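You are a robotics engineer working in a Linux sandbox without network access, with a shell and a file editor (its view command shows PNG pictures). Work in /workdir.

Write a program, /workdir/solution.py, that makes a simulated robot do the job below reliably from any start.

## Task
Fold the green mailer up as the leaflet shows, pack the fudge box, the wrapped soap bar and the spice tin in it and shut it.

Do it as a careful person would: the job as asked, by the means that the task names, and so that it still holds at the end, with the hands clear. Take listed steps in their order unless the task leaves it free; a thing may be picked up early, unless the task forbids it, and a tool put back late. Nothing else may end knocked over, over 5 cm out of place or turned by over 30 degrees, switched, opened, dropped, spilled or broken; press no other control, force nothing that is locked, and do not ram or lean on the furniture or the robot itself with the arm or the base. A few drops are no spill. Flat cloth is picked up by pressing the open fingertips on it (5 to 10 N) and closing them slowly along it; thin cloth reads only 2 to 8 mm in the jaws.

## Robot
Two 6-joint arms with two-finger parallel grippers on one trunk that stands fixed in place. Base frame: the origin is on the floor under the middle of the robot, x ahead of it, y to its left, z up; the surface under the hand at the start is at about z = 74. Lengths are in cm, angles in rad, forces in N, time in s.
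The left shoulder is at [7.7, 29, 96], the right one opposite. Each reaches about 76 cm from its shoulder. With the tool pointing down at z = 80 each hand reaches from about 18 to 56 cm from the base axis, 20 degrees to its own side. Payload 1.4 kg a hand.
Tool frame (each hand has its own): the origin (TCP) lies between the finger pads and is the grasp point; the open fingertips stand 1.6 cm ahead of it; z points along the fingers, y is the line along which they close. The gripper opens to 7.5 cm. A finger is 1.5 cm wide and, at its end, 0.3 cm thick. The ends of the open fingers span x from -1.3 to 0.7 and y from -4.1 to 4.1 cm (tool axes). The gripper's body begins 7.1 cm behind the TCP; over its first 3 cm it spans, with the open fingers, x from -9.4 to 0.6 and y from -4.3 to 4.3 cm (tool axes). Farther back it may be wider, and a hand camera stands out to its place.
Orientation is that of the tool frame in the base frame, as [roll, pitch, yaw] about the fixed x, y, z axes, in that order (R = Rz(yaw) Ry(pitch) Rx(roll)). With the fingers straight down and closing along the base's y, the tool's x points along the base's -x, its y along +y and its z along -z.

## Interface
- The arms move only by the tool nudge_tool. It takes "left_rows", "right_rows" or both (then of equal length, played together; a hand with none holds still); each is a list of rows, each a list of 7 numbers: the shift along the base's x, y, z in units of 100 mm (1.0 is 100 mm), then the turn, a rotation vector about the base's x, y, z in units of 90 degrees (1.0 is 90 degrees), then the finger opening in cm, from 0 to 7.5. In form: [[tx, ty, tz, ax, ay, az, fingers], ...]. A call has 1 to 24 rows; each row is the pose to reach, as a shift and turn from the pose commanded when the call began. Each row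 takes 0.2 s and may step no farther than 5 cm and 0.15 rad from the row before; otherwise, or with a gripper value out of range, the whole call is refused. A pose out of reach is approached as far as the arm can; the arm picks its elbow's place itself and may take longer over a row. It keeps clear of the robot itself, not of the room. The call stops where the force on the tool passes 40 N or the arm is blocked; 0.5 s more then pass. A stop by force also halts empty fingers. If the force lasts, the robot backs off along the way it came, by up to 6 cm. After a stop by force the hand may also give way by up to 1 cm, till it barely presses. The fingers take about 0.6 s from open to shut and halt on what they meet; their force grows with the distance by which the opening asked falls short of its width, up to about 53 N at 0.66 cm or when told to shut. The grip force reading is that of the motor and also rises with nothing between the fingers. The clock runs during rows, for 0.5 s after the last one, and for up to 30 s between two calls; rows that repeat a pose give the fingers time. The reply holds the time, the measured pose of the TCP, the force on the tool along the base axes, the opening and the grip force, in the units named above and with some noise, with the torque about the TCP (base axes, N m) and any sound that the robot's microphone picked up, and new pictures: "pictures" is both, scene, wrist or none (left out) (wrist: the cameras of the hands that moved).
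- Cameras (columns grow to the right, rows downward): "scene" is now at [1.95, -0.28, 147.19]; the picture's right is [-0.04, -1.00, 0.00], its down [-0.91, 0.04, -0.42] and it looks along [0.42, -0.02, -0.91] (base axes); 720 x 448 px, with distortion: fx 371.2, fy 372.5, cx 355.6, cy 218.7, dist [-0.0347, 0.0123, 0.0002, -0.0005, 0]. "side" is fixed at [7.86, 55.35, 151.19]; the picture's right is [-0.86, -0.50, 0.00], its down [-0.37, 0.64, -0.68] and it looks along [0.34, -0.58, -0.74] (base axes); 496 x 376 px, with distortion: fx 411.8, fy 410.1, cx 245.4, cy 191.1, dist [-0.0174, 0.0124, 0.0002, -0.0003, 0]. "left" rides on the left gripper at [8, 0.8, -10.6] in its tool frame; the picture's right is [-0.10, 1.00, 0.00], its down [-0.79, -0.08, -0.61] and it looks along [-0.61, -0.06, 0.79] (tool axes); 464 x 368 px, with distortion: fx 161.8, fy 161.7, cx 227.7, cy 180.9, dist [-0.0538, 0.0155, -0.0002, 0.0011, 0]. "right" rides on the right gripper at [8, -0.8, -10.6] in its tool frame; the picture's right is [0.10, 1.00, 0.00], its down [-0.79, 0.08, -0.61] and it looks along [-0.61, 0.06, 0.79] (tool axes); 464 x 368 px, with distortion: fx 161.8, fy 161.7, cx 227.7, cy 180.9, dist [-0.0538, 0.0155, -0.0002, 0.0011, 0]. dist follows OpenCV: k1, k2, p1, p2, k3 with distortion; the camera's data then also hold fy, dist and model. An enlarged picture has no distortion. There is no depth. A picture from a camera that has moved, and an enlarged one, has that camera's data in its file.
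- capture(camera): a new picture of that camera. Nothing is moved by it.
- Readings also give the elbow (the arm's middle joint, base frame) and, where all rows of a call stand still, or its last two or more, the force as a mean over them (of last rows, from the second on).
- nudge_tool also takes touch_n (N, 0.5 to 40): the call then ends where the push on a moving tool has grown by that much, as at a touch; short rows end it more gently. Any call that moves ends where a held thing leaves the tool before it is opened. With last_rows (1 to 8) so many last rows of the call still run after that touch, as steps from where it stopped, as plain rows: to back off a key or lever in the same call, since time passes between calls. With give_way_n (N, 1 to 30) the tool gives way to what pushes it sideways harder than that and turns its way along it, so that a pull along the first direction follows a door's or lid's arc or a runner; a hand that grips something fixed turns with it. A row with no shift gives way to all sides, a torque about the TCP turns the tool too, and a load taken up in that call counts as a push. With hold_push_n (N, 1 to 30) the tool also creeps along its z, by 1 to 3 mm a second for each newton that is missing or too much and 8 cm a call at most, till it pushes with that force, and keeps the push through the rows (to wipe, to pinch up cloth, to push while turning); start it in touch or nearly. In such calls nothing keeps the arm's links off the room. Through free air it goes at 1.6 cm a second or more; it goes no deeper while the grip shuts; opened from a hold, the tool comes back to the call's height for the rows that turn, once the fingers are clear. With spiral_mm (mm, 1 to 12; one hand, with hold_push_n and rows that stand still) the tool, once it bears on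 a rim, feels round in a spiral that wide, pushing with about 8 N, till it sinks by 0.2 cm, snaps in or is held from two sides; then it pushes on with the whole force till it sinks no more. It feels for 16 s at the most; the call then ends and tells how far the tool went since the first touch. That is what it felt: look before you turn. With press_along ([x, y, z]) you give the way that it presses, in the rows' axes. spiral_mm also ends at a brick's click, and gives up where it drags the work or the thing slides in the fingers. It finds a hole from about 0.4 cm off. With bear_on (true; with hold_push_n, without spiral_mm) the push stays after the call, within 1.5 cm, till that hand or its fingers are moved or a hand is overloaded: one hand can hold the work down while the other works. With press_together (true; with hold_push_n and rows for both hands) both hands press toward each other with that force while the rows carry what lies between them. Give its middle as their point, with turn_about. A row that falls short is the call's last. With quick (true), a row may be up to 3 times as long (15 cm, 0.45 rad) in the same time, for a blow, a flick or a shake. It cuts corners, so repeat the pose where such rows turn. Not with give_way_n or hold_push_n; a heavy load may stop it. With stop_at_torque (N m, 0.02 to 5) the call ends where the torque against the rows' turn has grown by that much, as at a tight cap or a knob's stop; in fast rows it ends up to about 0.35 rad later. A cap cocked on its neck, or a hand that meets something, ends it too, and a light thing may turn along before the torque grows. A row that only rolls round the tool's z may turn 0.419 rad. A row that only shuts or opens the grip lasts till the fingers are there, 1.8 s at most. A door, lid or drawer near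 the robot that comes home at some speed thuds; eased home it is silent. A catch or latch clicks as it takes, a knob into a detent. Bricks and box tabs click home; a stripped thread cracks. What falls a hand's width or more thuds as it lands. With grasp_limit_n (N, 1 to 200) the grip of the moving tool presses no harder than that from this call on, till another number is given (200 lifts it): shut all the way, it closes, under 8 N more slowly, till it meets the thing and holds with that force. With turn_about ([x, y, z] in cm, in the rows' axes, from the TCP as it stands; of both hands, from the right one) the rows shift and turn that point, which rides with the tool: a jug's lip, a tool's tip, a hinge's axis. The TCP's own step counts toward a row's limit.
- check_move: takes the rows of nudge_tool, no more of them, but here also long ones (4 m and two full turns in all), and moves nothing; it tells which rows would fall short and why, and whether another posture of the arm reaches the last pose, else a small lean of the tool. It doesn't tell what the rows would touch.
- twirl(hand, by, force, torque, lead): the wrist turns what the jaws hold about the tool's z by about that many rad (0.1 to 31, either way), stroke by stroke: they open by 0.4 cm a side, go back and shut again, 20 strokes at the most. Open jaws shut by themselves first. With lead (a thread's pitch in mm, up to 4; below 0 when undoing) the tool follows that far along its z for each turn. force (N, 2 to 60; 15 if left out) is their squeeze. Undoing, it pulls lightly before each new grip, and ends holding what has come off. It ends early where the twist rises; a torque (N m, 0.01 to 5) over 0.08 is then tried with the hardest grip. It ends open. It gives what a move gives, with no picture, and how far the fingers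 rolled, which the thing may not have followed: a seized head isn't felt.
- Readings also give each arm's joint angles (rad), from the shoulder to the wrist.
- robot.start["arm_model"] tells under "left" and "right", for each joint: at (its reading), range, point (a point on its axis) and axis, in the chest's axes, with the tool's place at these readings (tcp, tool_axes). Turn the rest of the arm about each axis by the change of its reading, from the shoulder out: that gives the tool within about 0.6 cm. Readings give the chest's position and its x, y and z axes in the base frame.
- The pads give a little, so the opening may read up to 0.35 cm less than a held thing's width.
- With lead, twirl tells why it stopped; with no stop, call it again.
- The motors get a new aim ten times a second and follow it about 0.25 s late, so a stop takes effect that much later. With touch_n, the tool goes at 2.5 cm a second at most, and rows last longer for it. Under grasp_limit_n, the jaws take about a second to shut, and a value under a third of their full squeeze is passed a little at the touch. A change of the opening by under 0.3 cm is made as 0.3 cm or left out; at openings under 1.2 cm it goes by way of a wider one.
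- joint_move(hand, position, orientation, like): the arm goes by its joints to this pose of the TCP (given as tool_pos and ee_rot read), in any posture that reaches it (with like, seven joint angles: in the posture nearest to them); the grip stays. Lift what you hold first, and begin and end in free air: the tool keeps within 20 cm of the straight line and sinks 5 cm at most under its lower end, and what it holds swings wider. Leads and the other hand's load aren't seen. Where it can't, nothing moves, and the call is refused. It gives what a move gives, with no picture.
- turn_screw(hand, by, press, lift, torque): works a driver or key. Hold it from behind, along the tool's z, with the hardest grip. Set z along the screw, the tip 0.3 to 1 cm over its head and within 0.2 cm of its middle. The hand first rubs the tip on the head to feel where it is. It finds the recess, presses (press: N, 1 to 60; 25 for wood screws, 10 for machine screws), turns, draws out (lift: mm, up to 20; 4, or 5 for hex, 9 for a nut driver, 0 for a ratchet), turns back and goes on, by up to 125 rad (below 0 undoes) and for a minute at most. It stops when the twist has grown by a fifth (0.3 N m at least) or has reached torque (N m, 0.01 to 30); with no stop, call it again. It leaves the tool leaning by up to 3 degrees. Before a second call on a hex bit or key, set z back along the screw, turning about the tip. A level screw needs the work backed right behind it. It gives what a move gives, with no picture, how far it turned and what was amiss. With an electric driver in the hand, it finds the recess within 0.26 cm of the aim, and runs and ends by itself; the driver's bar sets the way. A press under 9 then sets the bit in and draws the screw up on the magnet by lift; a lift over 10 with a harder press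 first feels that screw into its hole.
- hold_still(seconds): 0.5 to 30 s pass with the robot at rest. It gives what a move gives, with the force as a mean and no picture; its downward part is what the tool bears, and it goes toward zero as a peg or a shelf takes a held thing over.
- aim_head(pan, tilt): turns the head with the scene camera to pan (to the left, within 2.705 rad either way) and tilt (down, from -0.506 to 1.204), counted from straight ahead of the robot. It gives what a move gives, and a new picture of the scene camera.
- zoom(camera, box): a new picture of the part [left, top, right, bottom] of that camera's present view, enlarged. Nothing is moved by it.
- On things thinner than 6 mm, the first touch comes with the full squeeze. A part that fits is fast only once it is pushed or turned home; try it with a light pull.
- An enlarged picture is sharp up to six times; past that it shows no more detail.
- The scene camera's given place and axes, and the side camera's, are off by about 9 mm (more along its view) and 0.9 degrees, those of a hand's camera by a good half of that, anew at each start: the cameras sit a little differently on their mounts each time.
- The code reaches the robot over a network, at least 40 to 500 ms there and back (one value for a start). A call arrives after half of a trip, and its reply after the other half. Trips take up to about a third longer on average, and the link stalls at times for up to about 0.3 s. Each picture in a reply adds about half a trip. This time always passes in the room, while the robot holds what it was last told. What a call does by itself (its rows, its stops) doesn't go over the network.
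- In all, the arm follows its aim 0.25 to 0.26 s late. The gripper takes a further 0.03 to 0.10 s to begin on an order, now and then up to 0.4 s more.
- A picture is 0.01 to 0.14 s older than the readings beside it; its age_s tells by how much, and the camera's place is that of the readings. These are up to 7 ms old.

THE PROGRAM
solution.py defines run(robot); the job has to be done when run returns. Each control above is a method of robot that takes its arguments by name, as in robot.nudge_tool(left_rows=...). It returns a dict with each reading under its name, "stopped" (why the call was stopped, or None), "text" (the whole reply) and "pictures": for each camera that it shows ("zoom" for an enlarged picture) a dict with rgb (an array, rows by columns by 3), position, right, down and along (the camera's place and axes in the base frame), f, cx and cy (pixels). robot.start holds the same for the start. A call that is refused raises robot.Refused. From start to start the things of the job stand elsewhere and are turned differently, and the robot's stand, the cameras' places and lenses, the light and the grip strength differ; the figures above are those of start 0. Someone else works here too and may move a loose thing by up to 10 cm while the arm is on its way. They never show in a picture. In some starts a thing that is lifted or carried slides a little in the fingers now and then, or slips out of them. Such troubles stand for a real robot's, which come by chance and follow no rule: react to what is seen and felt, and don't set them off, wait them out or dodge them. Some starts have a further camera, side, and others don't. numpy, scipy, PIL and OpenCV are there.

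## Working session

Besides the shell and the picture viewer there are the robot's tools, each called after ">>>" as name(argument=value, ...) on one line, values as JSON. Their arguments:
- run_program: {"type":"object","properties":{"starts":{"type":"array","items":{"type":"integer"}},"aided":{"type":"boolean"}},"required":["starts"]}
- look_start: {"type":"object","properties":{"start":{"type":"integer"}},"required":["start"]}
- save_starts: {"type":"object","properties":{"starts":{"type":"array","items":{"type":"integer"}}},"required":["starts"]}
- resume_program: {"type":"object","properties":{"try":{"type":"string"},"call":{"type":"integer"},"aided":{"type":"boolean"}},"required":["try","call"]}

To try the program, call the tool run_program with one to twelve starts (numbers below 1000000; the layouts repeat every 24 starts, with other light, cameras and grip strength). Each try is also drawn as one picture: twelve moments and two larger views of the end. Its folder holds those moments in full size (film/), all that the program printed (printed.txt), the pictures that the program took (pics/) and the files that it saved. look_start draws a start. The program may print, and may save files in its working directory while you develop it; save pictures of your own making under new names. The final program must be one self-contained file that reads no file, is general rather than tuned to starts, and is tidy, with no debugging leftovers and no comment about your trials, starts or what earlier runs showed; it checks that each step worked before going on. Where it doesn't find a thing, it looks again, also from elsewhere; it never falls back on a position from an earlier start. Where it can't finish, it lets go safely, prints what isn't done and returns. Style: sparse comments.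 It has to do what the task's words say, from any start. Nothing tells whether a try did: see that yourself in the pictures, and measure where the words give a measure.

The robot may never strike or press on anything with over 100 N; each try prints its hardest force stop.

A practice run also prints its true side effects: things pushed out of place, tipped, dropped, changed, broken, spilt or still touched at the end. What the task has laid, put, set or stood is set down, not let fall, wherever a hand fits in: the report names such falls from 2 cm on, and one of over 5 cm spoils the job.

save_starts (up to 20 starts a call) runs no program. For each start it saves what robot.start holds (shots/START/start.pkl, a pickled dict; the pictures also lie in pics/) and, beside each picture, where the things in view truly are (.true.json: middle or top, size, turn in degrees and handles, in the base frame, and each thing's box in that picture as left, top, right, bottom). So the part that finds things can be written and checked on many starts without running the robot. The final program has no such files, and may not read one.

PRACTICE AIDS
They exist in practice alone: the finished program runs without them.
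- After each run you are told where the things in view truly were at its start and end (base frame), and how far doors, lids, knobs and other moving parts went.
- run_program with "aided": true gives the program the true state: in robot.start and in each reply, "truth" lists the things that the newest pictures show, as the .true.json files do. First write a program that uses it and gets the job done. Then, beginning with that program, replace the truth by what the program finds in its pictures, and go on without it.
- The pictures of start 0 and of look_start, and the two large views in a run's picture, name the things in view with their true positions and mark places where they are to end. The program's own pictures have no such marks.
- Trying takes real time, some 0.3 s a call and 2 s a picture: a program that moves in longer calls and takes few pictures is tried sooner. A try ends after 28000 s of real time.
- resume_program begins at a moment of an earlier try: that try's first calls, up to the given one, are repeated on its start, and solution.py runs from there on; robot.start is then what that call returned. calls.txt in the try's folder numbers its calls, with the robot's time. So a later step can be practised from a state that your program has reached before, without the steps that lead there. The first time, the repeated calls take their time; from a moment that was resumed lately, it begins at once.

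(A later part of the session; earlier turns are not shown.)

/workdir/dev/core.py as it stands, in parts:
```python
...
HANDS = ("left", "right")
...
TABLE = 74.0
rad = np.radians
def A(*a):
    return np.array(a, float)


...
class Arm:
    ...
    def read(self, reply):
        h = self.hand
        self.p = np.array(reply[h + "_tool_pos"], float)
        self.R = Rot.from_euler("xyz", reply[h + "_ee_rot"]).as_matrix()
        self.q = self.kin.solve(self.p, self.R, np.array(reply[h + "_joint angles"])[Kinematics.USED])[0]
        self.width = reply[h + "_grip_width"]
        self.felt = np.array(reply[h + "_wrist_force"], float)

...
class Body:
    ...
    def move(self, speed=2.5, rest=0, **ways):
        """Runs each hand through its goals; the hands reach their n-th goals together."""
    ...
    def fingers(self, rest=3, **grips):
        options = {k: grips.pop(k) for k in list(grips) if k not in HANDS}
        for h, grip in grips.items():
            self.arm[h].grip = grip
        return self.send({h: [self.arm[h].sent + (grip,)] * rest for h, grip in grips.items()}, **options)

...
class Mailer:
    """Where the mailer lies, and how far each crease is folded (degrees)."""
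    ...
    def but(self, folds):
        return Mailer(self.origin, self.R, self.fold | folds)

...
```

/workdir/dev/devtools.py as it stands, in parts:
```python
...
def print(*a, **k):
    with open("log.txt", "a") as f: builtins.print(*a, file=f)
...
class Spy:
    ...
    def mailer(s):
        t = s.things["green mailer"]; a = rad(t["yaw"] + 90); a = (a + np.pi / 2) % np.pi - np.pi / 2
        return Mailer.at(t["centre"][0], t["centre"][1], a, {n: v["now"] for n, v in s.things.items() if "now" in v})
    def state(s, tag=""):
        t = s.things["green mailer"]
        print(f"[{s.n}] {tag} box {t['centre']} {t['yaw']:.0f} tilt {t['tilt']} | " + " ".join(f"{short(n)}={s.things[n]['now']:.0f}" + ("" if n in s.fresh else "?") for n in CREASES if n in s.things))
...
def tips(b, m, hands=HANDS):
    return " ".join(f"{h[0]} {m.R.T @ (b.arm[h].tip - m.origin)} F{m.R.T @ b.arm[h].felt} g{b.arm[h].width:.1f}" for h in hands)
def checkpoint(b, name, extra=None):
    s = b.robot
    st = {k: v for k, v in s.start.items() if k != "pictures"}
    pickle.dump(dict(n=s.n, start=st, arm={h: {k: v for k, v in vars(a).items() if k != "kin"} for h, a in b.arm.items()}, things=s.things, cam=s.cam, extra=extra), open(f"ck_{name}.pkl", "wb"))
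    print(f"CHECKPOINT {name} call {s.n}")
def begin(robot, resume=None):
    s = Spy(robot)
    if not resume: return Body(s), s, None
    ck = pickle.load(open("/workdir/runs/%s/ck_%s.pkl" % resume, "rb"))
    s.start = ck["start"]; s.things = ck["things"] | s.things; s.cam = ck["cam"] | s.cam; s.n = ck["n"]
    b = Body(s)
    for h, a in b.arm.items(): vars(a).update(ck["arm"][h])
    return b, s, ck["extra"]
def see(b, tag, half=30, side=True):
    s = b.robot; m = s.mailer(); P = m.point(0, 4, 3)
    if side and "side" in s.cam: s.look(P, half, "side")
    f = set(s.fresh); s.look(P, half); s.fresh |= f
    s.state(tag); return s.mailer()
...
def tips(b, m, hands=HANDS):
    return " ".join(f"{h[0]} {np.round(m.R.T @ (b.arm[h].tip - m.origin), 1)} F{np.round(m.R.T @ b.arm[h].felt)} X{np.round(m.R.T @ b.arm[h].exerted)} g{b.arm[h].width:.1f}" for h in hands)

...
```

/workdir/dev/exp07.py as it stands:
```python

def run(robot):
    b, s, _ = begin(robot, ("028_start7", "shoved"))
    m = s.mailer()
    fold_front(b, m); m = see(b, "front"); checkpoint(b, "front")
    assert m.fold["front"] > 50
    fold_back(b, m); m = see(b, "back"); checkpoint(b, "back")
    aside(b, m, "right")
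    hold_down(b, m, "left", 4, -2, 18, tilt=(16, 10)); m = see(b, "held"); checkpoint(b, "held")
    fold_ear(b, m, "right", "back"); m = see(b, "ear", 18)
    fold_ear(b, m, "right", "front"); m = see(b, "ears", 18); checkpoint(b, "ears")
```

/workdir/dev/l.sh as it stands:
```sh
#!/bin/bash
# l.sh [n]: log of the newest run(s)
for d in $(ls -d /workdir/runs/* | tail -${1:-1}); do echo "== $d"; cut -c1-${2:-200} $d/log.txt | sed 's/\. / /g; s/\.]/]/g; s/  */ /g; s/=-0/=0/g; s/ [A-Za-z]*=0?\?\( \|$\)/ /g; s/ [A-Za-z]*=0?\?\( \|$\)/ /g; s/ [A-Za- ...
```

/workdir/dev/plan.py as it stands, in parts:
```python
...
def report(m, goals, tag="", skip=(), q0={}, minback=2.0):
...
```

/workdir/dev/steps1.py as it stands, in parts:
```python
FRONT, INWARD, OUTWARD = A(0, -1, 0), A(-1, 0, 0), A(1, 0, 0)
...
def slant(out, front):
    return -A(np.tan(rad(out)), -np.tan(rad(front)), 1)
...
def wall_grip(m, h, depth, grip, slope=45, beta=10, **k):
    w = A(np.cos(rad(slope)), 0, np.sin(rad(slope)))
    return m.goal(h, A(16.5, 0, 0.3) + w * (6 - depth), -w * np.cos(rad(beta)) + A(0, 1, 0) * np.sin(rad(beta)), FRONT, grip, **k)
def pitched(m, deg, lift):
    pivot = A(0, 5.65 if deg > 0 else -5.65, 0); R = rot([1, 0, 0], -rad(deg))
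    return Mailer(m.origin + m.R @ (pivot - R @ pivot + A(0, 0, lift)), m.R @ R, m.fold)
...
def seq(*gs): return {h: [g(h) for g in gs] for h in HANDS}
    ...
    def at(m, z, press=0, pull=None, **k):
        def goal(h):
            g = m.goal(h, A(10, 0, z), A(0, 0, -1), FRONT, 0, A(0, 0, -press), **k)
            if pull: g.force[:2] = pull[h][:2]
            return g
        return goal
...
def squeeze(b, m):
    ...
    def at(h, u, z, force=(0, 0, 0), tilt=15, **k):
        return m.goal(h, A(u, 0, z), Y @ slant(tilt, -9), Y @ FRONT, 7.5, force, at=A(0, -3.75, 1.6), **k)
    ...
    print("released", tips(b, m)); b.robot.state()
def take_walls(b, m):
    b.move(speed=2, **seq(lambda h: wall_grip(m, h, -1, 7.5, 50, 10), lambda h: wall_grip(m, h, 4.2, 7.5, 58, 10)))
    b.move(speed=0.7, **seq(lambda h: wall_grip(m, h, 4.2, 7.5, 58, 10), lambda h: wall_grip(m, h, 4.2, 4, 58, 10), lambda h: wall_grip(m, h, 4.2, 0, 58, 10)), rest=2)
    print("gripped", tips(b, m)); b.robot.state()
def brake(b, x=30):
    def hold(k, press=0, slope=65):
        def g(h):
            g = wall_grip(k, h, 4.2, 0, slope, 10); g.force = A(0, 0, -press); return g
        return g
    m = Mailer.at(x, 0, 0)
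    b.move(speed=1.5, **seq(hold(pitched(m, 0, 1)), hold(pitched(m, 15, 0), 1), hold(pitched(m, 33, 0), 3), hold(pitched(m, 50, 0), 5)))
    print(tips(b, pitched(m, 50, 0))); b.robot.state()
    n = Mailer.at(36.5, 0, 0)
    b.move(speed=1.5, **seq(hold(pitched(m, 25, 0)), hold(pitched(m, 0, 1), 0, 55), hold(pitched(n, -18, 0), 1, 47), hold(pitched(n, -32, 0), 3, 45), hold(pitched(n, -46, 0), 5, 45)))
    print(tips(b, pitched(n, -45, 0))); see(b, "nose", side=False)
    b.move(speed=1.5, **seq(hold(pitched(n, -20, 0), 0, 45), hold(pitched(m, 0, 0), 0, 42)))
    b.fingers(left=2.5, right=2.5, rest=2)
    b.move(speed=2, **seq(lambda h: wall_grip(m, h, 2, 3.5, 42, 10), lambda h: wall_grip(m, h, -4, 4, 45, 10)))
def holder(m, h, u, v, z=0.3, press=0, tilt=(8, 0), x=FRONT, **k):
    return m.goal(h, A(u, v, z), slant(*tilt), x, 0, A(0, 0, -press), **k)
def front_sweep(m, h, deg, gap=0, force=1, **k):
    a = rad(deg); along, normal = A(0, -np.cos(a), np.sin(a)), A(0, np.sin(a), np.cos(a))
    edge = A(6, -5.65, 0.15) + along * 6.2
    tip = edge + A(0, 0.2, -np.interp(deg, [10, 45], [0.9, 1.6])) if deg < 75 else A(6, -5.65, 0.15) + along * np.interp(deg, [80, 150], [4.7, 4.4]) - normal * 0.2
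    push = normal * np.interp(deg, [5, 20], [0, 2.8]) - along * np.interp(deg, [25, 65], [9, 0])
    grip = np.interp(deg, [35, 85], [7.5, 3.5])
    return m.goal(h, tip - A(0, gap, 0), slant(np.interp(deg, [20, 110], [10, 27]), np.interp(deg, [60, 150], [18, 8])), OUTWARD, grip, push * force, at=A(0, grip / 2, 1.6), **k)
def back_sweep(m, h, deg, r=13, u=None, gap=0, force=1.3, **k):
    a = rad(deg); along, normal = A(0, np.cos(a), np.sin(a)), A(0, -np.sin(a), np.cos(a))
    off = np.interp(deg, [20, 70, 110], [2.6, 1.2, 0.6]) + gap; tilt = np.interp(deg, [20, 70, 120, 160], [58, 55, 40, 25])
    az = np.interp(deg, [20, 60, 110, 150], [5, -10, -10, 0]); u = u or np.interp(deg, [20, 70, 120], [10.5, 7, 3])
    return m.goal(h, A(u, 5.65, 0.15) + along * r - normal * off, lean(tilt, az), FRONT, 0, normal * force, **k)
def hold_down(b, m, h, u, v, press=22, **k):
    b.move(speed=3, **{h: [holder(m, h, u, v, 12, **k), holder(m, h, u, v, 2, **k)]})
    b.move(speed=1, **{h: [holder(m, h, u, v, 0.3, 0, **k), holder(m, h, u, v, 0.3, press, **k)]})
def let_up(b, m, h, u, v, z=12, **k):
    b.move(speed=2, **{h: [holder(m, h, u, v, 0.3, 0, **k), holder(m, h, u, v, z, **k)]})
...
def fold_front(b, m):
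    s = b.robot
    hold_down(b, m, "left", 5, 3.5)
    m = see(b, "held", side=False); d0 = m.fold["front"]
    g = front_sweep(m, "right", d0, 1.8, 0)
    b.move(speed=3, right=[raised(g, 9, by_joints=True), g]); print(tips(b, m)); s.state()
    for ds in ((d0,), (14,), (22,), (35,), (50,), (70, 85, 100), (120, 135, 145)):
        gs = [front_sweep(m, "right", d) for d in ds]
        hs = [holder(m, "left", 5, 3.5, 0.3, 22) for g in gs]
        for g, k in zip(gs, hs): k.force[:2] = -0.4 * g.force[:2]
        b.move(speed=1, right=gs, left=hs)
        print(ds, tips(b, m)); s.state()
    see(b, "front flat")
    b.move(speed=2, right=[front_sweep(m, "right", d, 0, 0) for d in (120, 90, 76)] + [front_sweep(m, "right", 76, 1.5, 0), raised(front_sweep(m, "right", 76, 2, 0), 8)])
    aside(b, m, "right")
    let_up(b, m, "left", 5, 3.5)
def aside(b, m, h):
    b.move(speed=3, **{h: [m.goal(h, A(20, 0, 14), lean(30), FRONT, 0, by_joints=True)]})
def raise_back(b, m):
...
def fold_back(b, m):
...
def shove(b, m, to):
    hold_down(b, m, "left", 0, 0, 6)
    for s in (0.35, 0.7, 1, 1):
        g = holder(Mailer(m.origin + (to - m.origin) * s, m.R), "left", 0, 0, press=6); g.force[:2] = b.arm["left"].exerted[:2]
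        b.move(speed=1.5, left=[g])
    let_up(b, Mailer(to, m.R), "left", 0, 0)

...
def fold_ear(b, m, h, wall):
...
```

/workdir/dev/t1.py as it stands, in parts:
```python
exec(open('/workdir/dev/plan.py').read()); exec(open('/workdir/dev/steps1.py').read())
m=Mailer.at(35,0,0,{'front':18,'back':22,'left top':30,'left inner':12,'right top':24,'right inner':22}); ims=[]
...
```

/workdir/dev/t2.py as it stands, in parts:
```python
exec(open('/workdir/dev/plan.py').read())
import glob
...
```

View /workdir/pics/m.png

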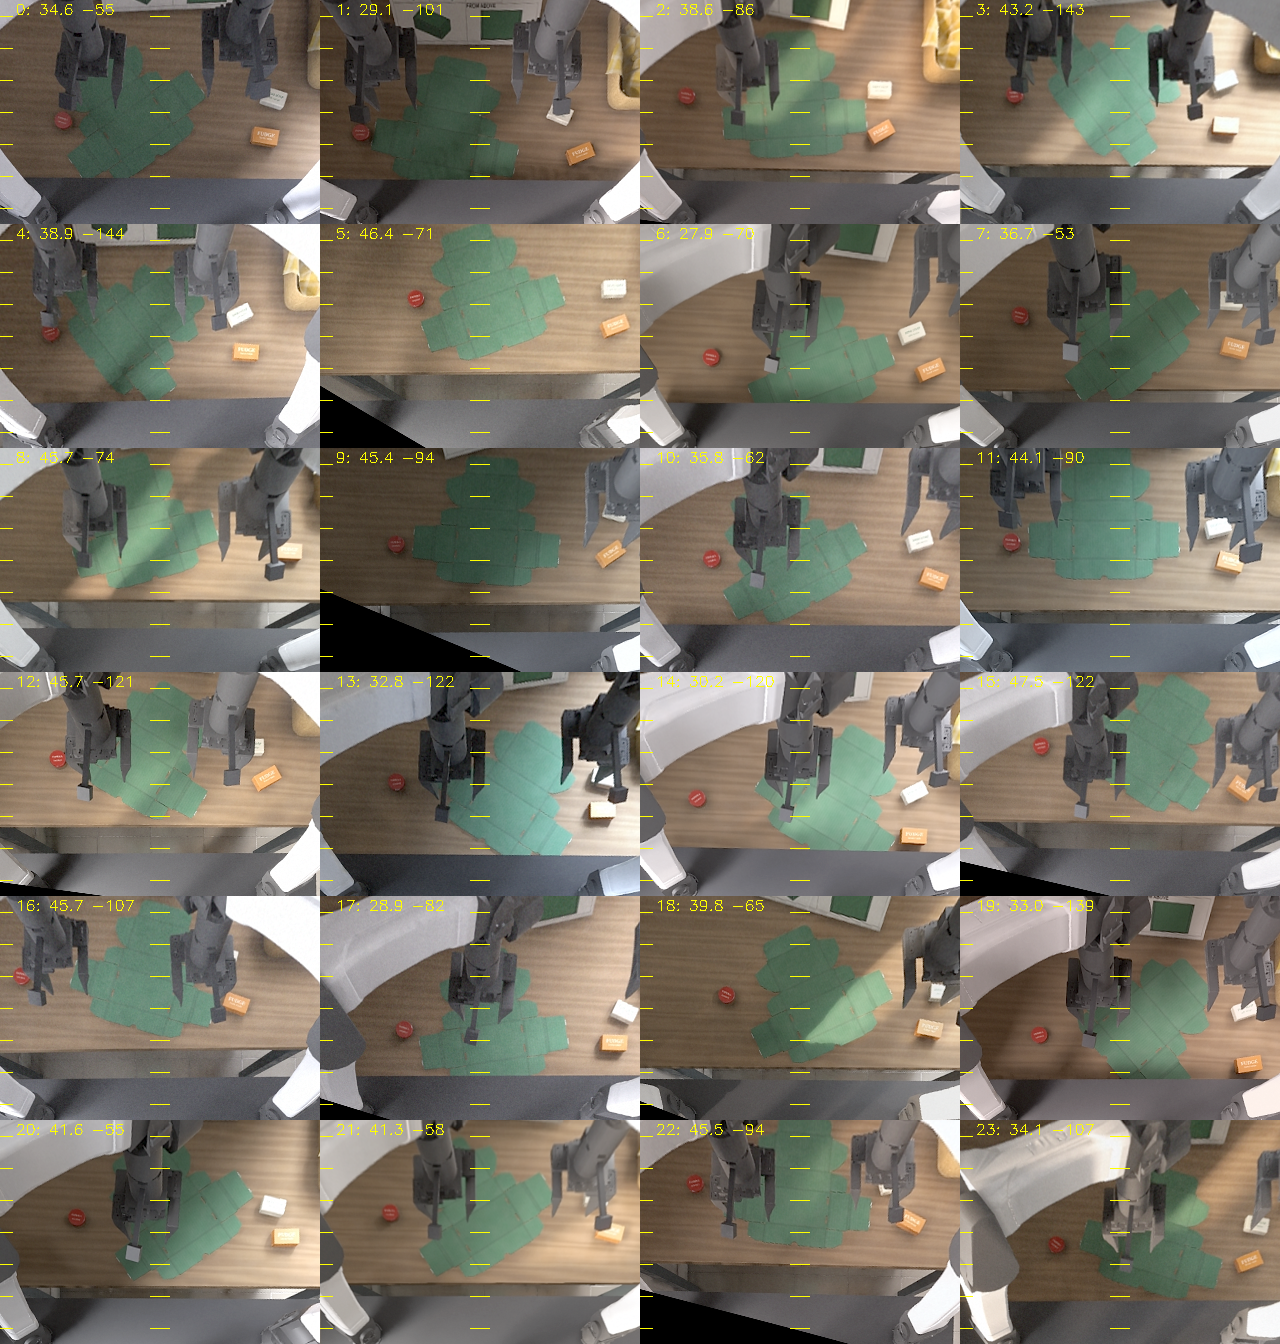

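```bash
cd /workdir
python3 - <<'E'
s=open('dev/exp07.py').read()
s=s.replace('''    fold_front(b, m); m = see(b, "front");''','''    shove(b, m, A(38.5, 0, TABLE)); m = see(b, "shoved", side=False)
    fold_front(b, m); m = see(b, "front"); assert m.fold["front"] > 50
    shove(b, m, A(33.5, 0, TABLE)); m = see(b, "shoved", side=False);''')
open('dev/exp07.py','w').write(s)
E
cat dev/core.py dev/devtools.py dev/steps1.py dev/exp07.py > solution.py
```

```text
(no output)
```

>>> resume_program(try="028_start7", call=57, aided=true)

```text
start 7: the program crashed; ended at 158 s after 27 calls; force stops 0; side effects: none; picture: runs/031_start7/film.png
truly, at the start (base frame, cm): green mailer middle [36.7, -3.3, 74.1], turned -53.0 degrees; fudge box middle [35.0, -34.4, 75.0], turned -104.0 degrees; green mailer inside top [37.0, -3.1, 74.3], turned -53.0 degrees; wrapped soap bar middle [49.4, -33.0, 75.0], turned -94.0 degrees; spice tin middle [44.8, 30.7, 75.0], turned -104.0 degrees; green mailer right front ear middle [37.0, -18.1, 74.1], turned to -0.0 degrees (shut 90.0, open 0.0); green mailer front wall middle [29.7, -8.5, 74.1], turned to 0.0 degrees (shut 90.0, open 0.0); green mailer right outer wall middle [44.4, -13.7, 74.1], turned to -0.0 degrees (shut 90.0, open 0.0); green mailer right wall top middle [46.4, -16.4, 74.1], turned to 0.0 degrees (shut 90.0, open 0.0); green mailer left outer wall middle [28.9, 7.0, 74.1], turned to -0.0 degrees (shut 90.0, open 0.0); green mailer left wall top middle [26.9, 9.7, 74.1], turned to 0.0 degrees (shut 90.0, open 0.0); green mailer right inner wall middle [48.4, -19.1, 74.1], turned to 0.0 degrees (shut 90.0, open 0.0); green mailer left front ear middle [22.6, 1.2, 74.1], turned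 to -0.0 degrees (shut 90.0, open 0.0); green mailer left inner wall middle [24.9, 12.4, 74.1], turned to 0.0 degrees (shut 90.0, open 0.0); green mailer left back ear middle [36.3, 11.4, 74.1], turned to 0.0 degrees (shut 90.0, open 0.0); green mailer back wall middle [43.6, 1.9, 74.1], turned to -0.0 degrees (shut 90.0, open 0.0)
truly, at the end (base frame, cm): green mailer middle [39.7, -0.3, 74.3], turned -77.0 degrees; fudge box middle [35.0, -34.4, 75.0], turned -104.0 degrees; green mailer inside top [40.1, -0.2, 74.4], turned -77.0 degrees; wrapped soap bar middle [49.4, -33.0, 75.0], turned -94.0 degrees; spice tin middle [44.8, 30.7, 75.0], turned -104.0 degrees; green mailer back wall middle [47.6, 1.5, 76.2], turned to 38.1 degrees (shut 90.0, open 0.0); green mailer left back ear middle [44.8, 13.2, 76.1], turned to 0.1 degrees (shut 90.0, open 0.0); green mailer right inner wall middle [43.9, -18.7, 76.1], turned to 40.7 degrees (shut 90.0, open 0.0); green mailer left lid wing middle [51.8, 13.7, 81.5], turned to 0.3 degrees (shut 90.0, open 0.0); green mailer lid middle [54.1, 3.0, 81.4], turned to -0.1 degrees (shut 90.0, open 0.0); green mailer left outer wall middle [36.9, 12.3, 74.2], turned to -1.0 degrees (shut 90.0, open 0.0); green mailer right wall top middle [43.4, -16.2, 74.2], turned to 1.1 degrees (shut 90.0, open 0.0); green mailer right outer wall middle [42.6, -12.9, 74.2], turned to -1.6 degrees (shut 90.0, open 0.0); green mailer right front ear middle [34.1, -13.9, 74.6], turned to 0.1 degrees (shut 90.0, open 0.0); green mailer left wall top middle [36.1, 15.6, 74.2], turned to 1.2 degrees (shut 90.0, open 0.0); green mailer left inner wall middle [35.5, 18.2, 75.9], turned to 36.5 degrees (shut 90.0, open 0.0)
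truly, parts that move: green mailer right front ear turns from 90 (shut) to 0 (open) degrees: -0 at the start, -0 to 0.1 on the way, 0.1 at the end; green mailer front wall turns from 90 (shut) to 0 (open) degrees: 0 at the start, 0 to 20.5 on the way, 5.1 at the end; green mailer right outer wall turns from 90 (shut) to 0 (open) degrees: -0 at the start, -1.8 to 0.1 on the way, -1.6 at the end; green mailer right wall top turns from 90 (shut) to 0 (open) degrees: 0 at the start, 0 to 1.3 on the way, 1.1 at the end; green mailer left outer wall turns from 90 (shut) to 0 (open) degrees: -0 at the start, -1.1 to 0.1 on the way, -1 at the end; green mailer left wall top turns from 90 (shut) to 0 (open) degrees: 0 at the start, 0 to 1.4 on the way, 1.2 at the end; green mailer right inner wall turns from 90 (shut) to 0 (open) degrees: 0 at the start, 0 to 41.1 on the way, 40.7 at the end; green mailer left front ear turns from 90 (shut) to 0 (open) degrees: -0 at the start, -0 to 0.4 on the way, 0.3 at the end
Traceback (most recent call last):
  File "solution.py", line 591, in run
    fold_front(b, m); m = see(b, "front"); assert m.fold["front"] > 50
                                                  ^^^^^^^^^^^^^^^^^^^^
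AssertionError
```

```bash
cd /workdir && dev/l.sh
```

```text
== /workdir/runs/031_start7
[65] shoved box [38.6, -0.1, 74.3] -85 tilt 0 | front=6 back=39 flap=-3? LO=-1 LT=1? LI=38? RO=-2 RT=1 RI=41 RW=21?
[68] held box [38.5, 0.0, 74.1] -85 tilt 0 | front=6 back=39 flap=-3? LT=1 LI=37 RO=-2? RT=1? RI=41 RW=21?
l [-5.1 3.3 -0.1] F[ 0 -0 23] X[ -0 0 -20] g0.0 r [ 6.9 -10.4 1.1] F[ 0 -2 9] X[-1 2 -4] g7.5
[70] box [38.5, 0.0, 74.1] -85 tilt 0 | front=6 back=39 flap=-3? LT=1 LI=37 RT=1? RI=41? RW=21?
(6.5,) l [-5.1 3 -0.2] F[ 0 4 22] X[ -1 -3 -20] g0.0 r [ 6.2 -7.5 1.4] F[ 2 -9 1] X[-1 9 -2] g7.5
[71] box [38.8, -0.1, 74.1] -84 tilt 0 | front=5 back=39 flap=-3? LT=1 LI=37 RT=1? RI=41? RW=21?
(14,) l [-5.1 3 -0.2] F[ 1 3 22] X[ -1 -3 -20] g0.0 r [ 6.3 -7.3 1.8] F[ 1 -8 -1] X[-1 7 2] g7.5
[72] box [38.9, -0.1, 74.1] -83 tilt 0 | front=8 back=39 flap=-3? LT=1 LI=37 RT=1? RI=41? RW=21?
(22,) l [-5 3.1 -0.2] F[ 1 5 22] X[ -1 -3 -20] g0.0 r [ 6.6 -6.9 2.4] F[ 2 -7 -3] X[-1 6 3] g7.5
[73] box [39.1, -0.2, 74.1] -82 tilt 0 | front=13 back=39 flap=-3? LT=1 LI=37 RT=1? RI=41? RW=21?
(35,) l [-5 3.2 -0.2] F[-0 2 21] X[ -1 -3 -20] g0.0 r [ 6.8 -6.6 2.9] F[-1 -3 -4] X[-1 4 4] g7.5
[74] box [39.2, -0.2, 74.2] -81 tilt 0 | front=19 back=39 flap=-3? LT=1 LI=37 RT=1? RI=41? RW=21?
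(50,) l [-4.9 3.5 -0 ] F[ 0 1 19] X[ -1 -2 -21] g0.0 r [ 7 -6.8 3.5] F[-2 -2 -3] X[-1 2 4] g6.3
[75] box [39.4, -0.3, 74.4] -80 tilt 2 | front=20 back=39 flap=-3? LT=1 LI=37 RT=1? RI=41? RW=21?
(70, 85, 100) l [-4.8 3.7 -0.1] F[ 1 1 20] X[ -1 -2 -20] g0.0 r [ 5.8 -1.5 6 ] F[ 0 -2 0] X[ 0 -0 0] g3.5
[76] box [39.9, -0.4, 74.1] -77 tilt 0 | front=5 back=38 flap=-3? LT=1 LI=37 RT=1? RI=41? RW=21?
(120, 135, 145) l [-4.8 3.8 -0.1] F[-1 1 19] X[ -1 -1 -20] g0.0 r [ 6.3 -0.1 2.8] F[ 1 -2 0] X[0 0 0] g3.5
[77] box [39.9, -0.4, 74.1] -77 tilt 0 | front=5 back=38 flap=-3? LT=1 LI=37? RT=1 RI=41 RW=21?
[79] front flat box [39.9, -0.4, 74.1] -77 tilt 0 | front=5 back=38 flap=-3? LT=1 LI=37? RT=1 RI=41 RW=21?
[84] front box [39.7, -0.3, 74.3] -77 tilt 0 | front=5 back=38 flap=-3? LO=-1 LT=1 LI=36 RO=-2 RT=1 RI=41 RW=21?
    fold_front(b, m); m = see(b, "front"); assert m.fold["front"] > 50
                                                  ^^^^^^^^^^^^^^^^^^^^
AssertionError
```

```bash
cd /workdir && python3 - <<'E'
s=open('dev/steps1.py').read()
a=s.index('def take_walls'); b=s.index('def holder')
s=s[:a]+'''def take_walls(b, m):
    b.move(speed=2, **seq(lambda h: wall_grip(m, h, -1, 7.5, 50, -12), lambda h: wall_grip(m, h, 4.2, 7.5, 58, -12)))
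    b.move(speed=0.7, **seq(lambda h: wall_grip(m, h, 4.2, 7.5, 58, -12), lambda h: wall_grip(m, h, 4.2, 4, 58, -12), lambda h: wall_grip(m, h, 4.2, 0, 58, -12)), rest=2)
    print("gripped", tips(b, m)); b.robot.state()
def brake(b, edge, y=0):
    def hold(x, pitch, lift, slope, beta, grip=0):
        return lambda h: wall_grip(pitched(Mailer.at(x, y), pitch, lift), h, 4.2, grip, slope, beta)
    x0, x1 = max(31, edge + 13), max(37.5, edge + 16)
    b.move(speed=1.5, **seq(*[hold(np.interp(p, [0, 58], [x0, x1]), -p, np.interp(p, [0, 25, 58], [0.3, -1.3, -1.0]), 50, -12) for p in (0, 12, 25, 42, 58)]))
    print(tips(b, pitched(Mailer.at(x1, y), -58, -1))); see(b, "nose", side=False)
    x2 = max(30, edge + 8)
    b.move(speed=1.5, **seq(hold((x1 + x2) / 2, -30, 1, 50, -12), hold(x2, 0, 0, 55, -12)))
    b.fingers(left=1.5, right=1.5, rest=2)
    b.move(speed=1.5, **seq(hold(x2, 0, 0, 55, 12, 1.5)))
    b.fingers(left=0, right=0, rest=2); b.robot.state()
    b.move(speed=1.5, **seq(*[hold(x2 - p / 25, p, np.interp(p, [0, 25], [0, -0.8]), 65, 12) for p in (0, 15, 33, 52)]))
    print(tips(b, pitched(Mailer.at(x2 - 2, y), 52, -0.8))); b.robot.state()
    x3 = max(32.5, edge + 15)
    b.move(speed=1.5, **seq(hold(x2, 25, 1, 60, 12), hold(x3, 0, 0.3, 42, 12)))
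    b.fingers(left=2.5, right=2.5, rest=2)
    m = Mailer.at(x3, y)
    b.move(speed=2, **seq(lambda h: wall_grip(m, h, 2, 3.5, 42, 12), lambda h: wall_grip(m, h, -4, 4, 45, 12)))
'''+s[b:]
a=s.index('def front_sweep'); b=s.index('def back_sweep')
s=s[:a]+'''def front_sweep(m, h, deg, gap=0, force=1, **k):
    a = rad(deg); along, normal = A(0, -np.cos(a), np.sin(a)), A(0, np.sin(a), np.cos(a))
    hinge = A(5, -5.65, 0.15); tilt = np.interp(deg, [60, 150], [18, 8]); below = np.interp(deg, [0, 25, 50], [0, 2.2, 2.8])
    tip = hinge + along * 6.3 + below * A(0, np.tan(rad(tilt)), -1) if deg < 70 else hinge + along * np.interp(deg, [70, 100], [3.6, 4.4]) - normal * 0.2
    push = normal * np.interp(deg, [10, 25], [0, 2.8]) - along * np.interp(deg, [35, 70], [6, 0])
    grip = np.interp(deg, [35, 85], [7.5, 3.5])
    return m.goal(h, tip - A(0, gap, 0), slant(np.interp(deg, [20, 110], [14, 27]), tilt), OUTWARD, grip, push * force, at=A(0, grip / 2, 1.6), **k)
'''+s[b:]
s=s.replace('"left", 5, 3.5','"left", 4, 1.2').replace('hold_down(b, m, "left", 4, 1.2)','hold_down(b, m, "left", 4, 1.2, tilt=(18, 0))').replace('"left", 4, 1.2, 0.3, 22)','"left", 4, 1.2, 0.3, 22, tilt=(18, 0))').replace('let_up(b, m, "left", 4, 1.2)','let_up(b, m, "left", 4, 1.2, tilt=(18, 0))')
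s=s.replace("for ds in ((d0,), (14,), (22,), (35,), (50,), (70, 85, 100), (120, 135, 145)):","for ds in ((d0,), (27,), (38,), (50,), (62, 72, 85, 100), (120, 135, 145)):")
open('dev/steps1.py','w').write(s)
open('dev/exp07.py','w').write('''
def run(robot):
    b, s, _ = begin(robot, ("015_start7", "dragged"))
    m = s.mailer()
    squeeze(b, m); m = see(b, "squeezed", side=False); take_walls(b, m); checkpoint(b, "gripped")
    assert min(a.width for a in b.arm.values()) > 0.1
    brake(b, 22.7); m = see(b, "braked"); checkpoint(b, "braked")
    fold_front(b, m); m = see(b, "front"); assert m.fold["front"] > 50
    shove(b, m, A(31.5, 0, TABLE)); m = see(b, "shoved", side=False); checkpoint(b, "front")
    raise_back(b, m); m = see(b, "stage1"); checkpoint(b, "stage1")
    fold_back(b, m); m = see(b, "back"); checkpoint(b, "back")
    aside(b, m, "right")
    hold_down(b, m, "left", 4, -2, 18, tilt=(16, 10)); m = see(b, "held"); checkpoint(b, "held")
    fold_ear(b, m, "right", "back"); m = see(b, "ear", 18)
    fold_ear(b, m, "right", "front"); m = see(b, "ears", 18); checkpoint(b, "ears")
''')
E
cat > dev/t3.py <<'E'
exec(open('/workdir/dev/plan.py').read()); exec(open('/workdir/dev/steps1.py').read())
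m=Mailer.at(33,0,0,{'front':18,'back':20,'left inner':40,'right inner':40})
for d in (10,18,27,38,50,62,72,85,120,140):
    k=m.but({'front':d}); g={'left':holder(k,'left',4,1.2,tilt=(18,0)),'right':front_sweep(k,'right',d)}
    report(k,g,f'F{d}')
for x,p,l,sl,be in ((37.5,-58,-1,50,-12),(35.5,-42,-1,50,-12),(28,52,-.8,65,12),(30,0,0,55,12)):
    k=pitched(Mailer.at(x,0),p,l); report(k,{h:wall_grip(k,h,4.2,0,sl,be) for h in HANDS},f'P{p}')
m=m.but({'front':75})
for d in (22,40,70,100):
    k=m.but({'back':d}); g={'left':holder(k,'left',5.5,-2.5,tilt=(5,3),x=OUTWARD),'right':back_sweep(k,'right',d,u=7)}
    report(k,g,f'B{d}')
E
python3 dev/t3.py; cat dev/core.py dev/devtools.py dev/steps1.py dev/exp07.py > solution.py
```

```text
F10 | l ik0.0 j3:1.14 tab6.0 x23..44 base:2.2,back:2.8 | r ik0.0 j2:0.64 tab5.8 x14..29 front:1.3,right front ear:3.5 | hands 4.4
F18 | l ik0.0 j3:1.14 tab6.0 x23..44 base:2.2,back:2.8 | r ik0.0 j2:0.65 tab5.9 x15..29 front:0.5,right front ear:3.3 | hands 4.4
F27 | l ik0.0 j3:1.14 tab6.0 x23..44 base:2.2,back:2.8 | r ik0.0 j2:0.65 tab6.1 x15..30 front:-0.1,right front ear:3.1 | hands 4.5
F38 | l ik0.0 j3:1.14 tab6.0 x23..44 base:2.2,back:2.8 | r ik0.0 j2:0.64 tab6.8 x16..30 front:-0.1,right front ear:2.9 | hands 4.3
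F50 | l ik0.0 j3:1.14 tab6.0 x23..44 base:2.2,back:2.8 | r ik0.0 j2:0.63 tab7.4 x17..31 front:-0.1,right front ear:2.7 | hands 4.6
F62 | l ik0.0 j3:1.14 tab6.0 x23..44 base:2.2,back:2.8 | r ik0.0 j2:0.63 tab8.1 x18..31 front:-0.1,right front ear:2.6 | hands 4.7
F72 | l ik0.0 j3:1.14 tab6.0 x23..44 base:2.2,back:2.8 | r ik0.0 j2:0.63 tab8.8 x19..31 front:-0.0,right front ear:2.6 | hands 4.9
F85 | l ik0.0 j3:1.14 tab6.0 x23..44 base:2.2,back:2.8 | r ik0.0 j2:0.63 tab9.3 x19..31 front:0.4,right front ear:2.7 | hands 5.3
F120 | l ik0.0 j3:1.14 tab6.0 x23..44 base:2.2,back:2.8 | r ik0.0 j2:0.71 tab9.3 x23..35 front:1.3,right front ear:3.0 | hands 4.5
F140 | l ik0.0 j3:1.14 tab6.0 x23..44 front:1.3,base:2.2 | r ik0.0 j2:0.77 tab8.4 x25..36 front:1.7,right front ear:3.3 | hands 3.9
P-58 | l ik0.0 j2:0.21 tab3.4 x19..38 left inner:2.4,left top:3.6 | r ik0.0 j2:0.21 tab3.4 x19..38 right inner:2.4,right top:3.6 | hands 34.7
P-42 | l ik0.0 j2:0.43 tab6.0 x19..40 left inner:2.4,left top:3.6 | r ik0.0 j2:0.43 tab6.0 x19..40 right inner:2.4,right top:3.6 | hands 34.7
P52 | l ik0.0 j3:0.24 tab3.4 x30..54 left inner:3.4,left top:4.1 | r ik0.0 j3:0.24 tab3.4 x30..54 right inner:3.4,right top:4.1 | hands 32.5
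P0 | l ik0.0 j2:0.49 tab5.7 x17..38 left inner:3.0,left top:4.1 | r ik0.0 j2:0.49 tab5.7 x17..38 right inner:3.0,right top:4.1 | hands 34.4
B22 | l ik0.0 j3:1.07 tab6.8 x25..35 front:2.2,base:2.4 | r ik0.0 j4:0.56 tab3.0 x40..61 right wing:-0.1,lid:0.3 | hands 14.4
B40 | l ik0.0 j3:1.07 tab6.8 x25..35 front:2.2,base:2.4 | r ik0.0 j4:0.55 tab7.3 x40..60 right wing:-0.1,lid:0.1 | hands 15.0
B70 | l ik0.0 j3:1.07 tab6.8 x25..35 front:2.2,base:2.4 | r ik0.0 j4:0.58 tab12.1 x35..55 right wing:-0.1,lid:0.1 | hands 9.5
B100 | l ik0.0 j3:1.07 tab6.8 x25..35 flap:0.8,lid:1.4 | r ik0.0 j4:0.74 tab14.7 x37..48 right wing:0.5,lid:0.6 | hands 4.2
```

>>> resume_program(try="015_start7", call=15, aided=true)

```text
start 7: the program crashed; ended at 99 s after 37 calls; force stops 0; side effects: none; picture: runs/032_start7/film.png
truly, at the start (base frame, cm): green mailer middle [36.7, -3.3, 74.1], turned -53.0 degrees; fudge box middle [35.0, -34.4, 75.0], turned -104.0 degrees; green mailer inside top [37.0, -3.1, 74.3], turned -53.0 degrees; wrapped soap bar middle [49.4, -33.0, 75.0], turned -94.0 degrees; spice tin middle [44.8, 30.7, 75.0], turned -104.0 degrees; green mailer right front ear middle [37.0, -18.1, 74.1], turned to -0.0 degrees (shut 90.0, open 0.0); green mailer front wall middle [29.7, -8.5, 74.1], turned to 0.0 degrees (shut 90.0, open 0.0); green mailer right outer wall middle [44.4, -13.7, 74.1], turned to -0.0 degrees (shut 90.0, open 0.0); green mailer right wall top middle [46.4, -16.4, 74.1], turned to 0.0 degrees (shut 90.0, open 0.0); green mailer left outer wall middle [28.9, 7.0, 74.1], turned to -0.0 degrees (shut 90.0, open 0.0); green mailer left wall top middle [26.9, 9.7, 74.1], turned to 0.0 degrees (shut 90.0, open 0.0); green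 mailer right inner wall middle [48.4, -19.1, 74.1], turned to 0.0 degrees (shut 90.0, open 0.0); green mailer left front ear middle [22.6, 1.2, 74.1], turned to -0.0 degrees (shut 90.0, open 0.0); green mailer left inner wall middle [24.9, 12.4, 74.1], turned to 0.0 degrees (shut 90.0, open 0.0); green mailer left back ear middle [36.3, 11.4, 74.1], turned to 0.0 degrees (shut 90.0, open 0.0); green mailer back wall middle [43.6, 1.9, 74.1], turned to -0.0 degrees (shut 90.0, open 0.0)
truly, at the end (base frame, cm): green mailer middle [36.9, -0.6, 75.9], turned -84.0 degrees; fudge box middle [35.0, -34.4, 75.0], turned -104.0 degrees; green mailer inside top [37.3, -0.6, 75.9], turned -84.0 degrees; wrapped soap bar middle [49.4, -33.0, 75.0], turned -94.0 degrees; spice tin middle [44.8, 30.7, 75.0], turned -104.0 degrees; green mailer front wall middle [29.4, -1.4, 79.5], turned to 31.7 degrees (shut 90.0, open 0.0); green mailer right inner wall middle [39.4, -19.4, 77.4], turned to 40.9 degrees (shut 90.0, open 0.0); green mailer left front ear middle [28.1, 10.5, 79.4], turned to 0.1 degrees (shut 90.0, open 0.0); green mailer right front ear middle [30.8, -13.3, 79.4], turned to 0.1 degrees (shut 90.0, open 0.0); green mailer left outer wall middle [35.4, 12.2, 75.7], turned to -3.0 degrees (shut 90.0, open 0.0); green mailer right wall top middle [38.6, -16.8, 75.6], turned to 1.5 degrees (shut 90.0, open 0.0); green mailer right outer wall middle [38.3, -13.4, 75.7], turned to -3.0 degrees (shut 90.0, open 0.0); green mailer back wall middle [45.4, 0.3, 74.4], turned to 13.4 degrees (shut 90.0, open 0.0); green mailer left wall top middle [35.0, 15.6, 75.6], turned to 1.4 degrees (shut 90.0, open 0.0); green mailer left back ear middle [43.9, 12.2, 74.4],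 turned to 0.4 degrees (shut 90.0, open 0.0); green mailer left inner wall middle [35.2, 18.3, 77.3], turned to 38.0 degrees (shut 90.0, open 0.0)
truly, parts that move: green mailer right front ear turns from 90 (shut) to 0 (open) degrees: -0 at the start, -0 to 0.1 on the way, 0.1 at the end; green mailer front wall turns from 90 (shut) to 0 (open) degrees: 0 at the start, 0 to 63.2 on the way, 31.7 at the end; green mailer right outer wall turns from 90 (shut) to 0 (open) degrees: -0 at the start, -27.3 to -0 on the way, -3 at the end; green mailer right wall top turns from 90 (shut) to 0 (open) degrees: 0 at the start, 0 to 9.7 on the way, 1.5 at the end; green mailer left outer wall turns from 90 (shut) to 0 (open) degrees: -0 at the start, -27.1 to 1 on the way, -3 at the end; green mailer left wall top turns from 90 (shut) to 0 (open) degrees: 0 at the start, 0 to 8.6 on the way, 1.4 at the end; green mailer right inner wall turns from 90 (shut) to 0 (open) degrees: 0 at the start, 0 to 85.8 on the way, 40.9 at the end; green mailer left front ear turns from 90 (shut) to 0 (open) degrees: -0 at the start, -0 to 0.1 on the way, 0.1 at the end
Traceback (most recent call last):
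  File "solution.py", line 597, in run
    fold_front(b, m); m = see(b, "front"); assert m.fold["front"] > 50
                                                  ^^^^^^^^^^^^^^^^^^^^
AssertionError
```

```bash
cd /workdir && dev/l.sh
```

```text
== /workdir/runs/032_start7
squeeze {'left': np.float64(-0.051156284189843845), 'right': np.float64(0.1744228941675061)} {'left': np.float64(22.102886425761376), 'right': np.float64(22.24957345135412)}
lifted l [-12.7 -0.8 6.2] F[-3 -3 5] X[ 2 0 -5] g7.5 r [12.7 -0.8 6.3] F[ 1 -3 5] X[-2 0 -4] g7.5
[19] box [32.0, -1.1, 74.2] -86 tilt 0 | LT=9 LI=80 RT=10 RI=86 
released l [-19.5 -0.1 8.1] F[-0 2 -1] X[-0 0 1] g7.5 r [19.7 0 8.2] F[-1 1 0] X[-0 -0 1] g7.5
[20] box [32.0, -1.2, 74.1] -85 tilt 0 | LT=1 LI=39 RT=1 RI=42 
[21] squeezed box [32.0, -1.2, 74.1] -85 tilt 0 | LT=1 LI=39 RT=1 RI=42 
gripped l [-17.4 -0.1 1.6] F[-0 -0 1] X[-1 0 2] g0.2 r [17.4 -0 1.7] F[0 0 1] X[1 0 1] g0.2
[23] box [32.1, -1.4, 74.2] -85 tilt 0 | LO=1 LT=4 LI=51 RT=4 RI=56 
CHECKPOINT gripped call 23
l [-17.1 -0.7 3 ] F[-1 2 4] X[ 4 -3 -9] g0.2 r [17 -0.5 3 ] F[2 3 4] X[ -5 -4 -11] g0.2
[25] nose box [31.4, -0.3, 80.4] -90 tilt 54 | front=37 LO=-27 LT=3 LI=70 RO=-27 RT=2 RI=73 
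[29] box [28.7, -0.6, 74.8] -90 tilt 2 | front=16 lid=1 LT=6 LI=49 RO=-1 RT=4 RI=52 
l [-17.1 0.1 2.4] F[-0 -2 -1] X[ 0 -0 -2] g0.2 r [17.3 0.4 2.2] F[-0 -2 -2] X[-0 -1 -1] g0.2
[30] box [31.5, -0.5, 79.6] -90 tilt 51 | front=16 back=41 lid=10 LO=-10 LT=7 LI=66 RO=-6 RT=6 RI=67 
[35] braked box [36.0, -0.7, 76.1] -90 tilt 16 | front=16 back=14 lid=1 LO=-4 LT=2 LI=39 RO=-4 RT=2 RI=42 
CHECKPOINT braked call 35
[38] held box [35.7, -0.7, 74.1] -90 tilt 0 | front=16 back=14 lid=1? LT=2 LI=38 RT=2 RI=42 
l [-4.3 1.3 -0.2] F[-0 -1 24] X[ -0 -0 -20] g0.0 r [ 6.1 -9.9 1.2] F[ 0 -0 1] X[-1 -0 2] g7.5
[39] box [35.7, -0.7, 74.1] -90 tilt 0 | front=16 back=14 LT=2 LI=38 RT=2 RI=42? 
(15.6,) l [-4.3 0.9 -0.2] F[ 1 3 20] X[ -0 -2 -20] g0.0 r [ 4.9 -7.5 1.8] F[ 1 -7 3] X[-0 6 -1] g7.5
[40] box [35.7, -0.7, 74.1] -90 tilt 0 | front=15 back=14 LT=2 LI=38 RT=2 RI=42 
(27,) l [-4.3 0.9 -0.2] F[ 1 4 21] X[ -0 -2 -20] g0.0 r [ 4.8 -7.4 1.7] F[ 0 -8 -1] X[1 7 1] g7.5
[41] box [35.7, -0.7, 74.1] -90 tilt 0 | front=15 back=14 LT=2 LI=38 RT=2 RI=42 
(38,) l [-4.3 1 -0.2] F[ 0 4 20] X[ -0 -2 -20] g0.0 r [ 4.9 -7.1 2.3] F[-2 -7 -1] X[ 1 7 -1] g7.5
[42] box [35.8, -0.7, 74.1] -89 tilt 0 | front=21 back=14 LT=2 LI=38 RT=2 RI=42 
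(50,) l [-4.3 1.2 -0.2] F[-1 2 19] X[ -0 -2 -20] g0.0 r [ 5.1 -7 2.6] F[-3 -5 0] X[ 1 6 -0] g6.3
[43] box [36.1, -0.7, 74.1] -88 tilt 0 | front=28 back=14 LT=2 LI=38 RT=2 RI=41 
(62, 72, 85, 100) l [-4.1 1.8 -0.1] F[ 0 2 18] X[ -0 -2 -20] g0.0 r [ 5.6 -5.3 3.9] F[ 1 -7 1] X[1 5 2] g3.6
[44] box [37.0, -0.9, 74.1] -84 tilt 0 | front=56 back=13 LT=2 LI=38 RT=2 RI=41 
(120, 135, 145) l [-4.1 1.9 -0.1] F[ 1 0 18] X[ -0 -2 -20] g0.0 r [ 5.4 -4.7 3.2] F[ 5 -11 14] X[ -2 9 -11] g3.6
[45] box [37.0, -0.9, 74.1] -84 tilt 0 | front=63 back=13 LT=2 LI=38 RT=2 RI=41 
[47] front flat box [37.0, -0.8, 74.1] -84 tilt 0 | front=55 back=13 LT=2 LI=38 RT=2 RI=41 
[52] front box [36.9, -0.6, 75.9] -84 tilt 14 | front=32 back=13 LO=-3 LT=1 LI=38 LW=1? RO=-3 RT=2 RI=41 
    fold_front(b, m); m = see(b, "front"); assert m.fold["front"] > 50
                                                  ^^^^^^^^^^^^^^^^^^^^
AssertionError
```

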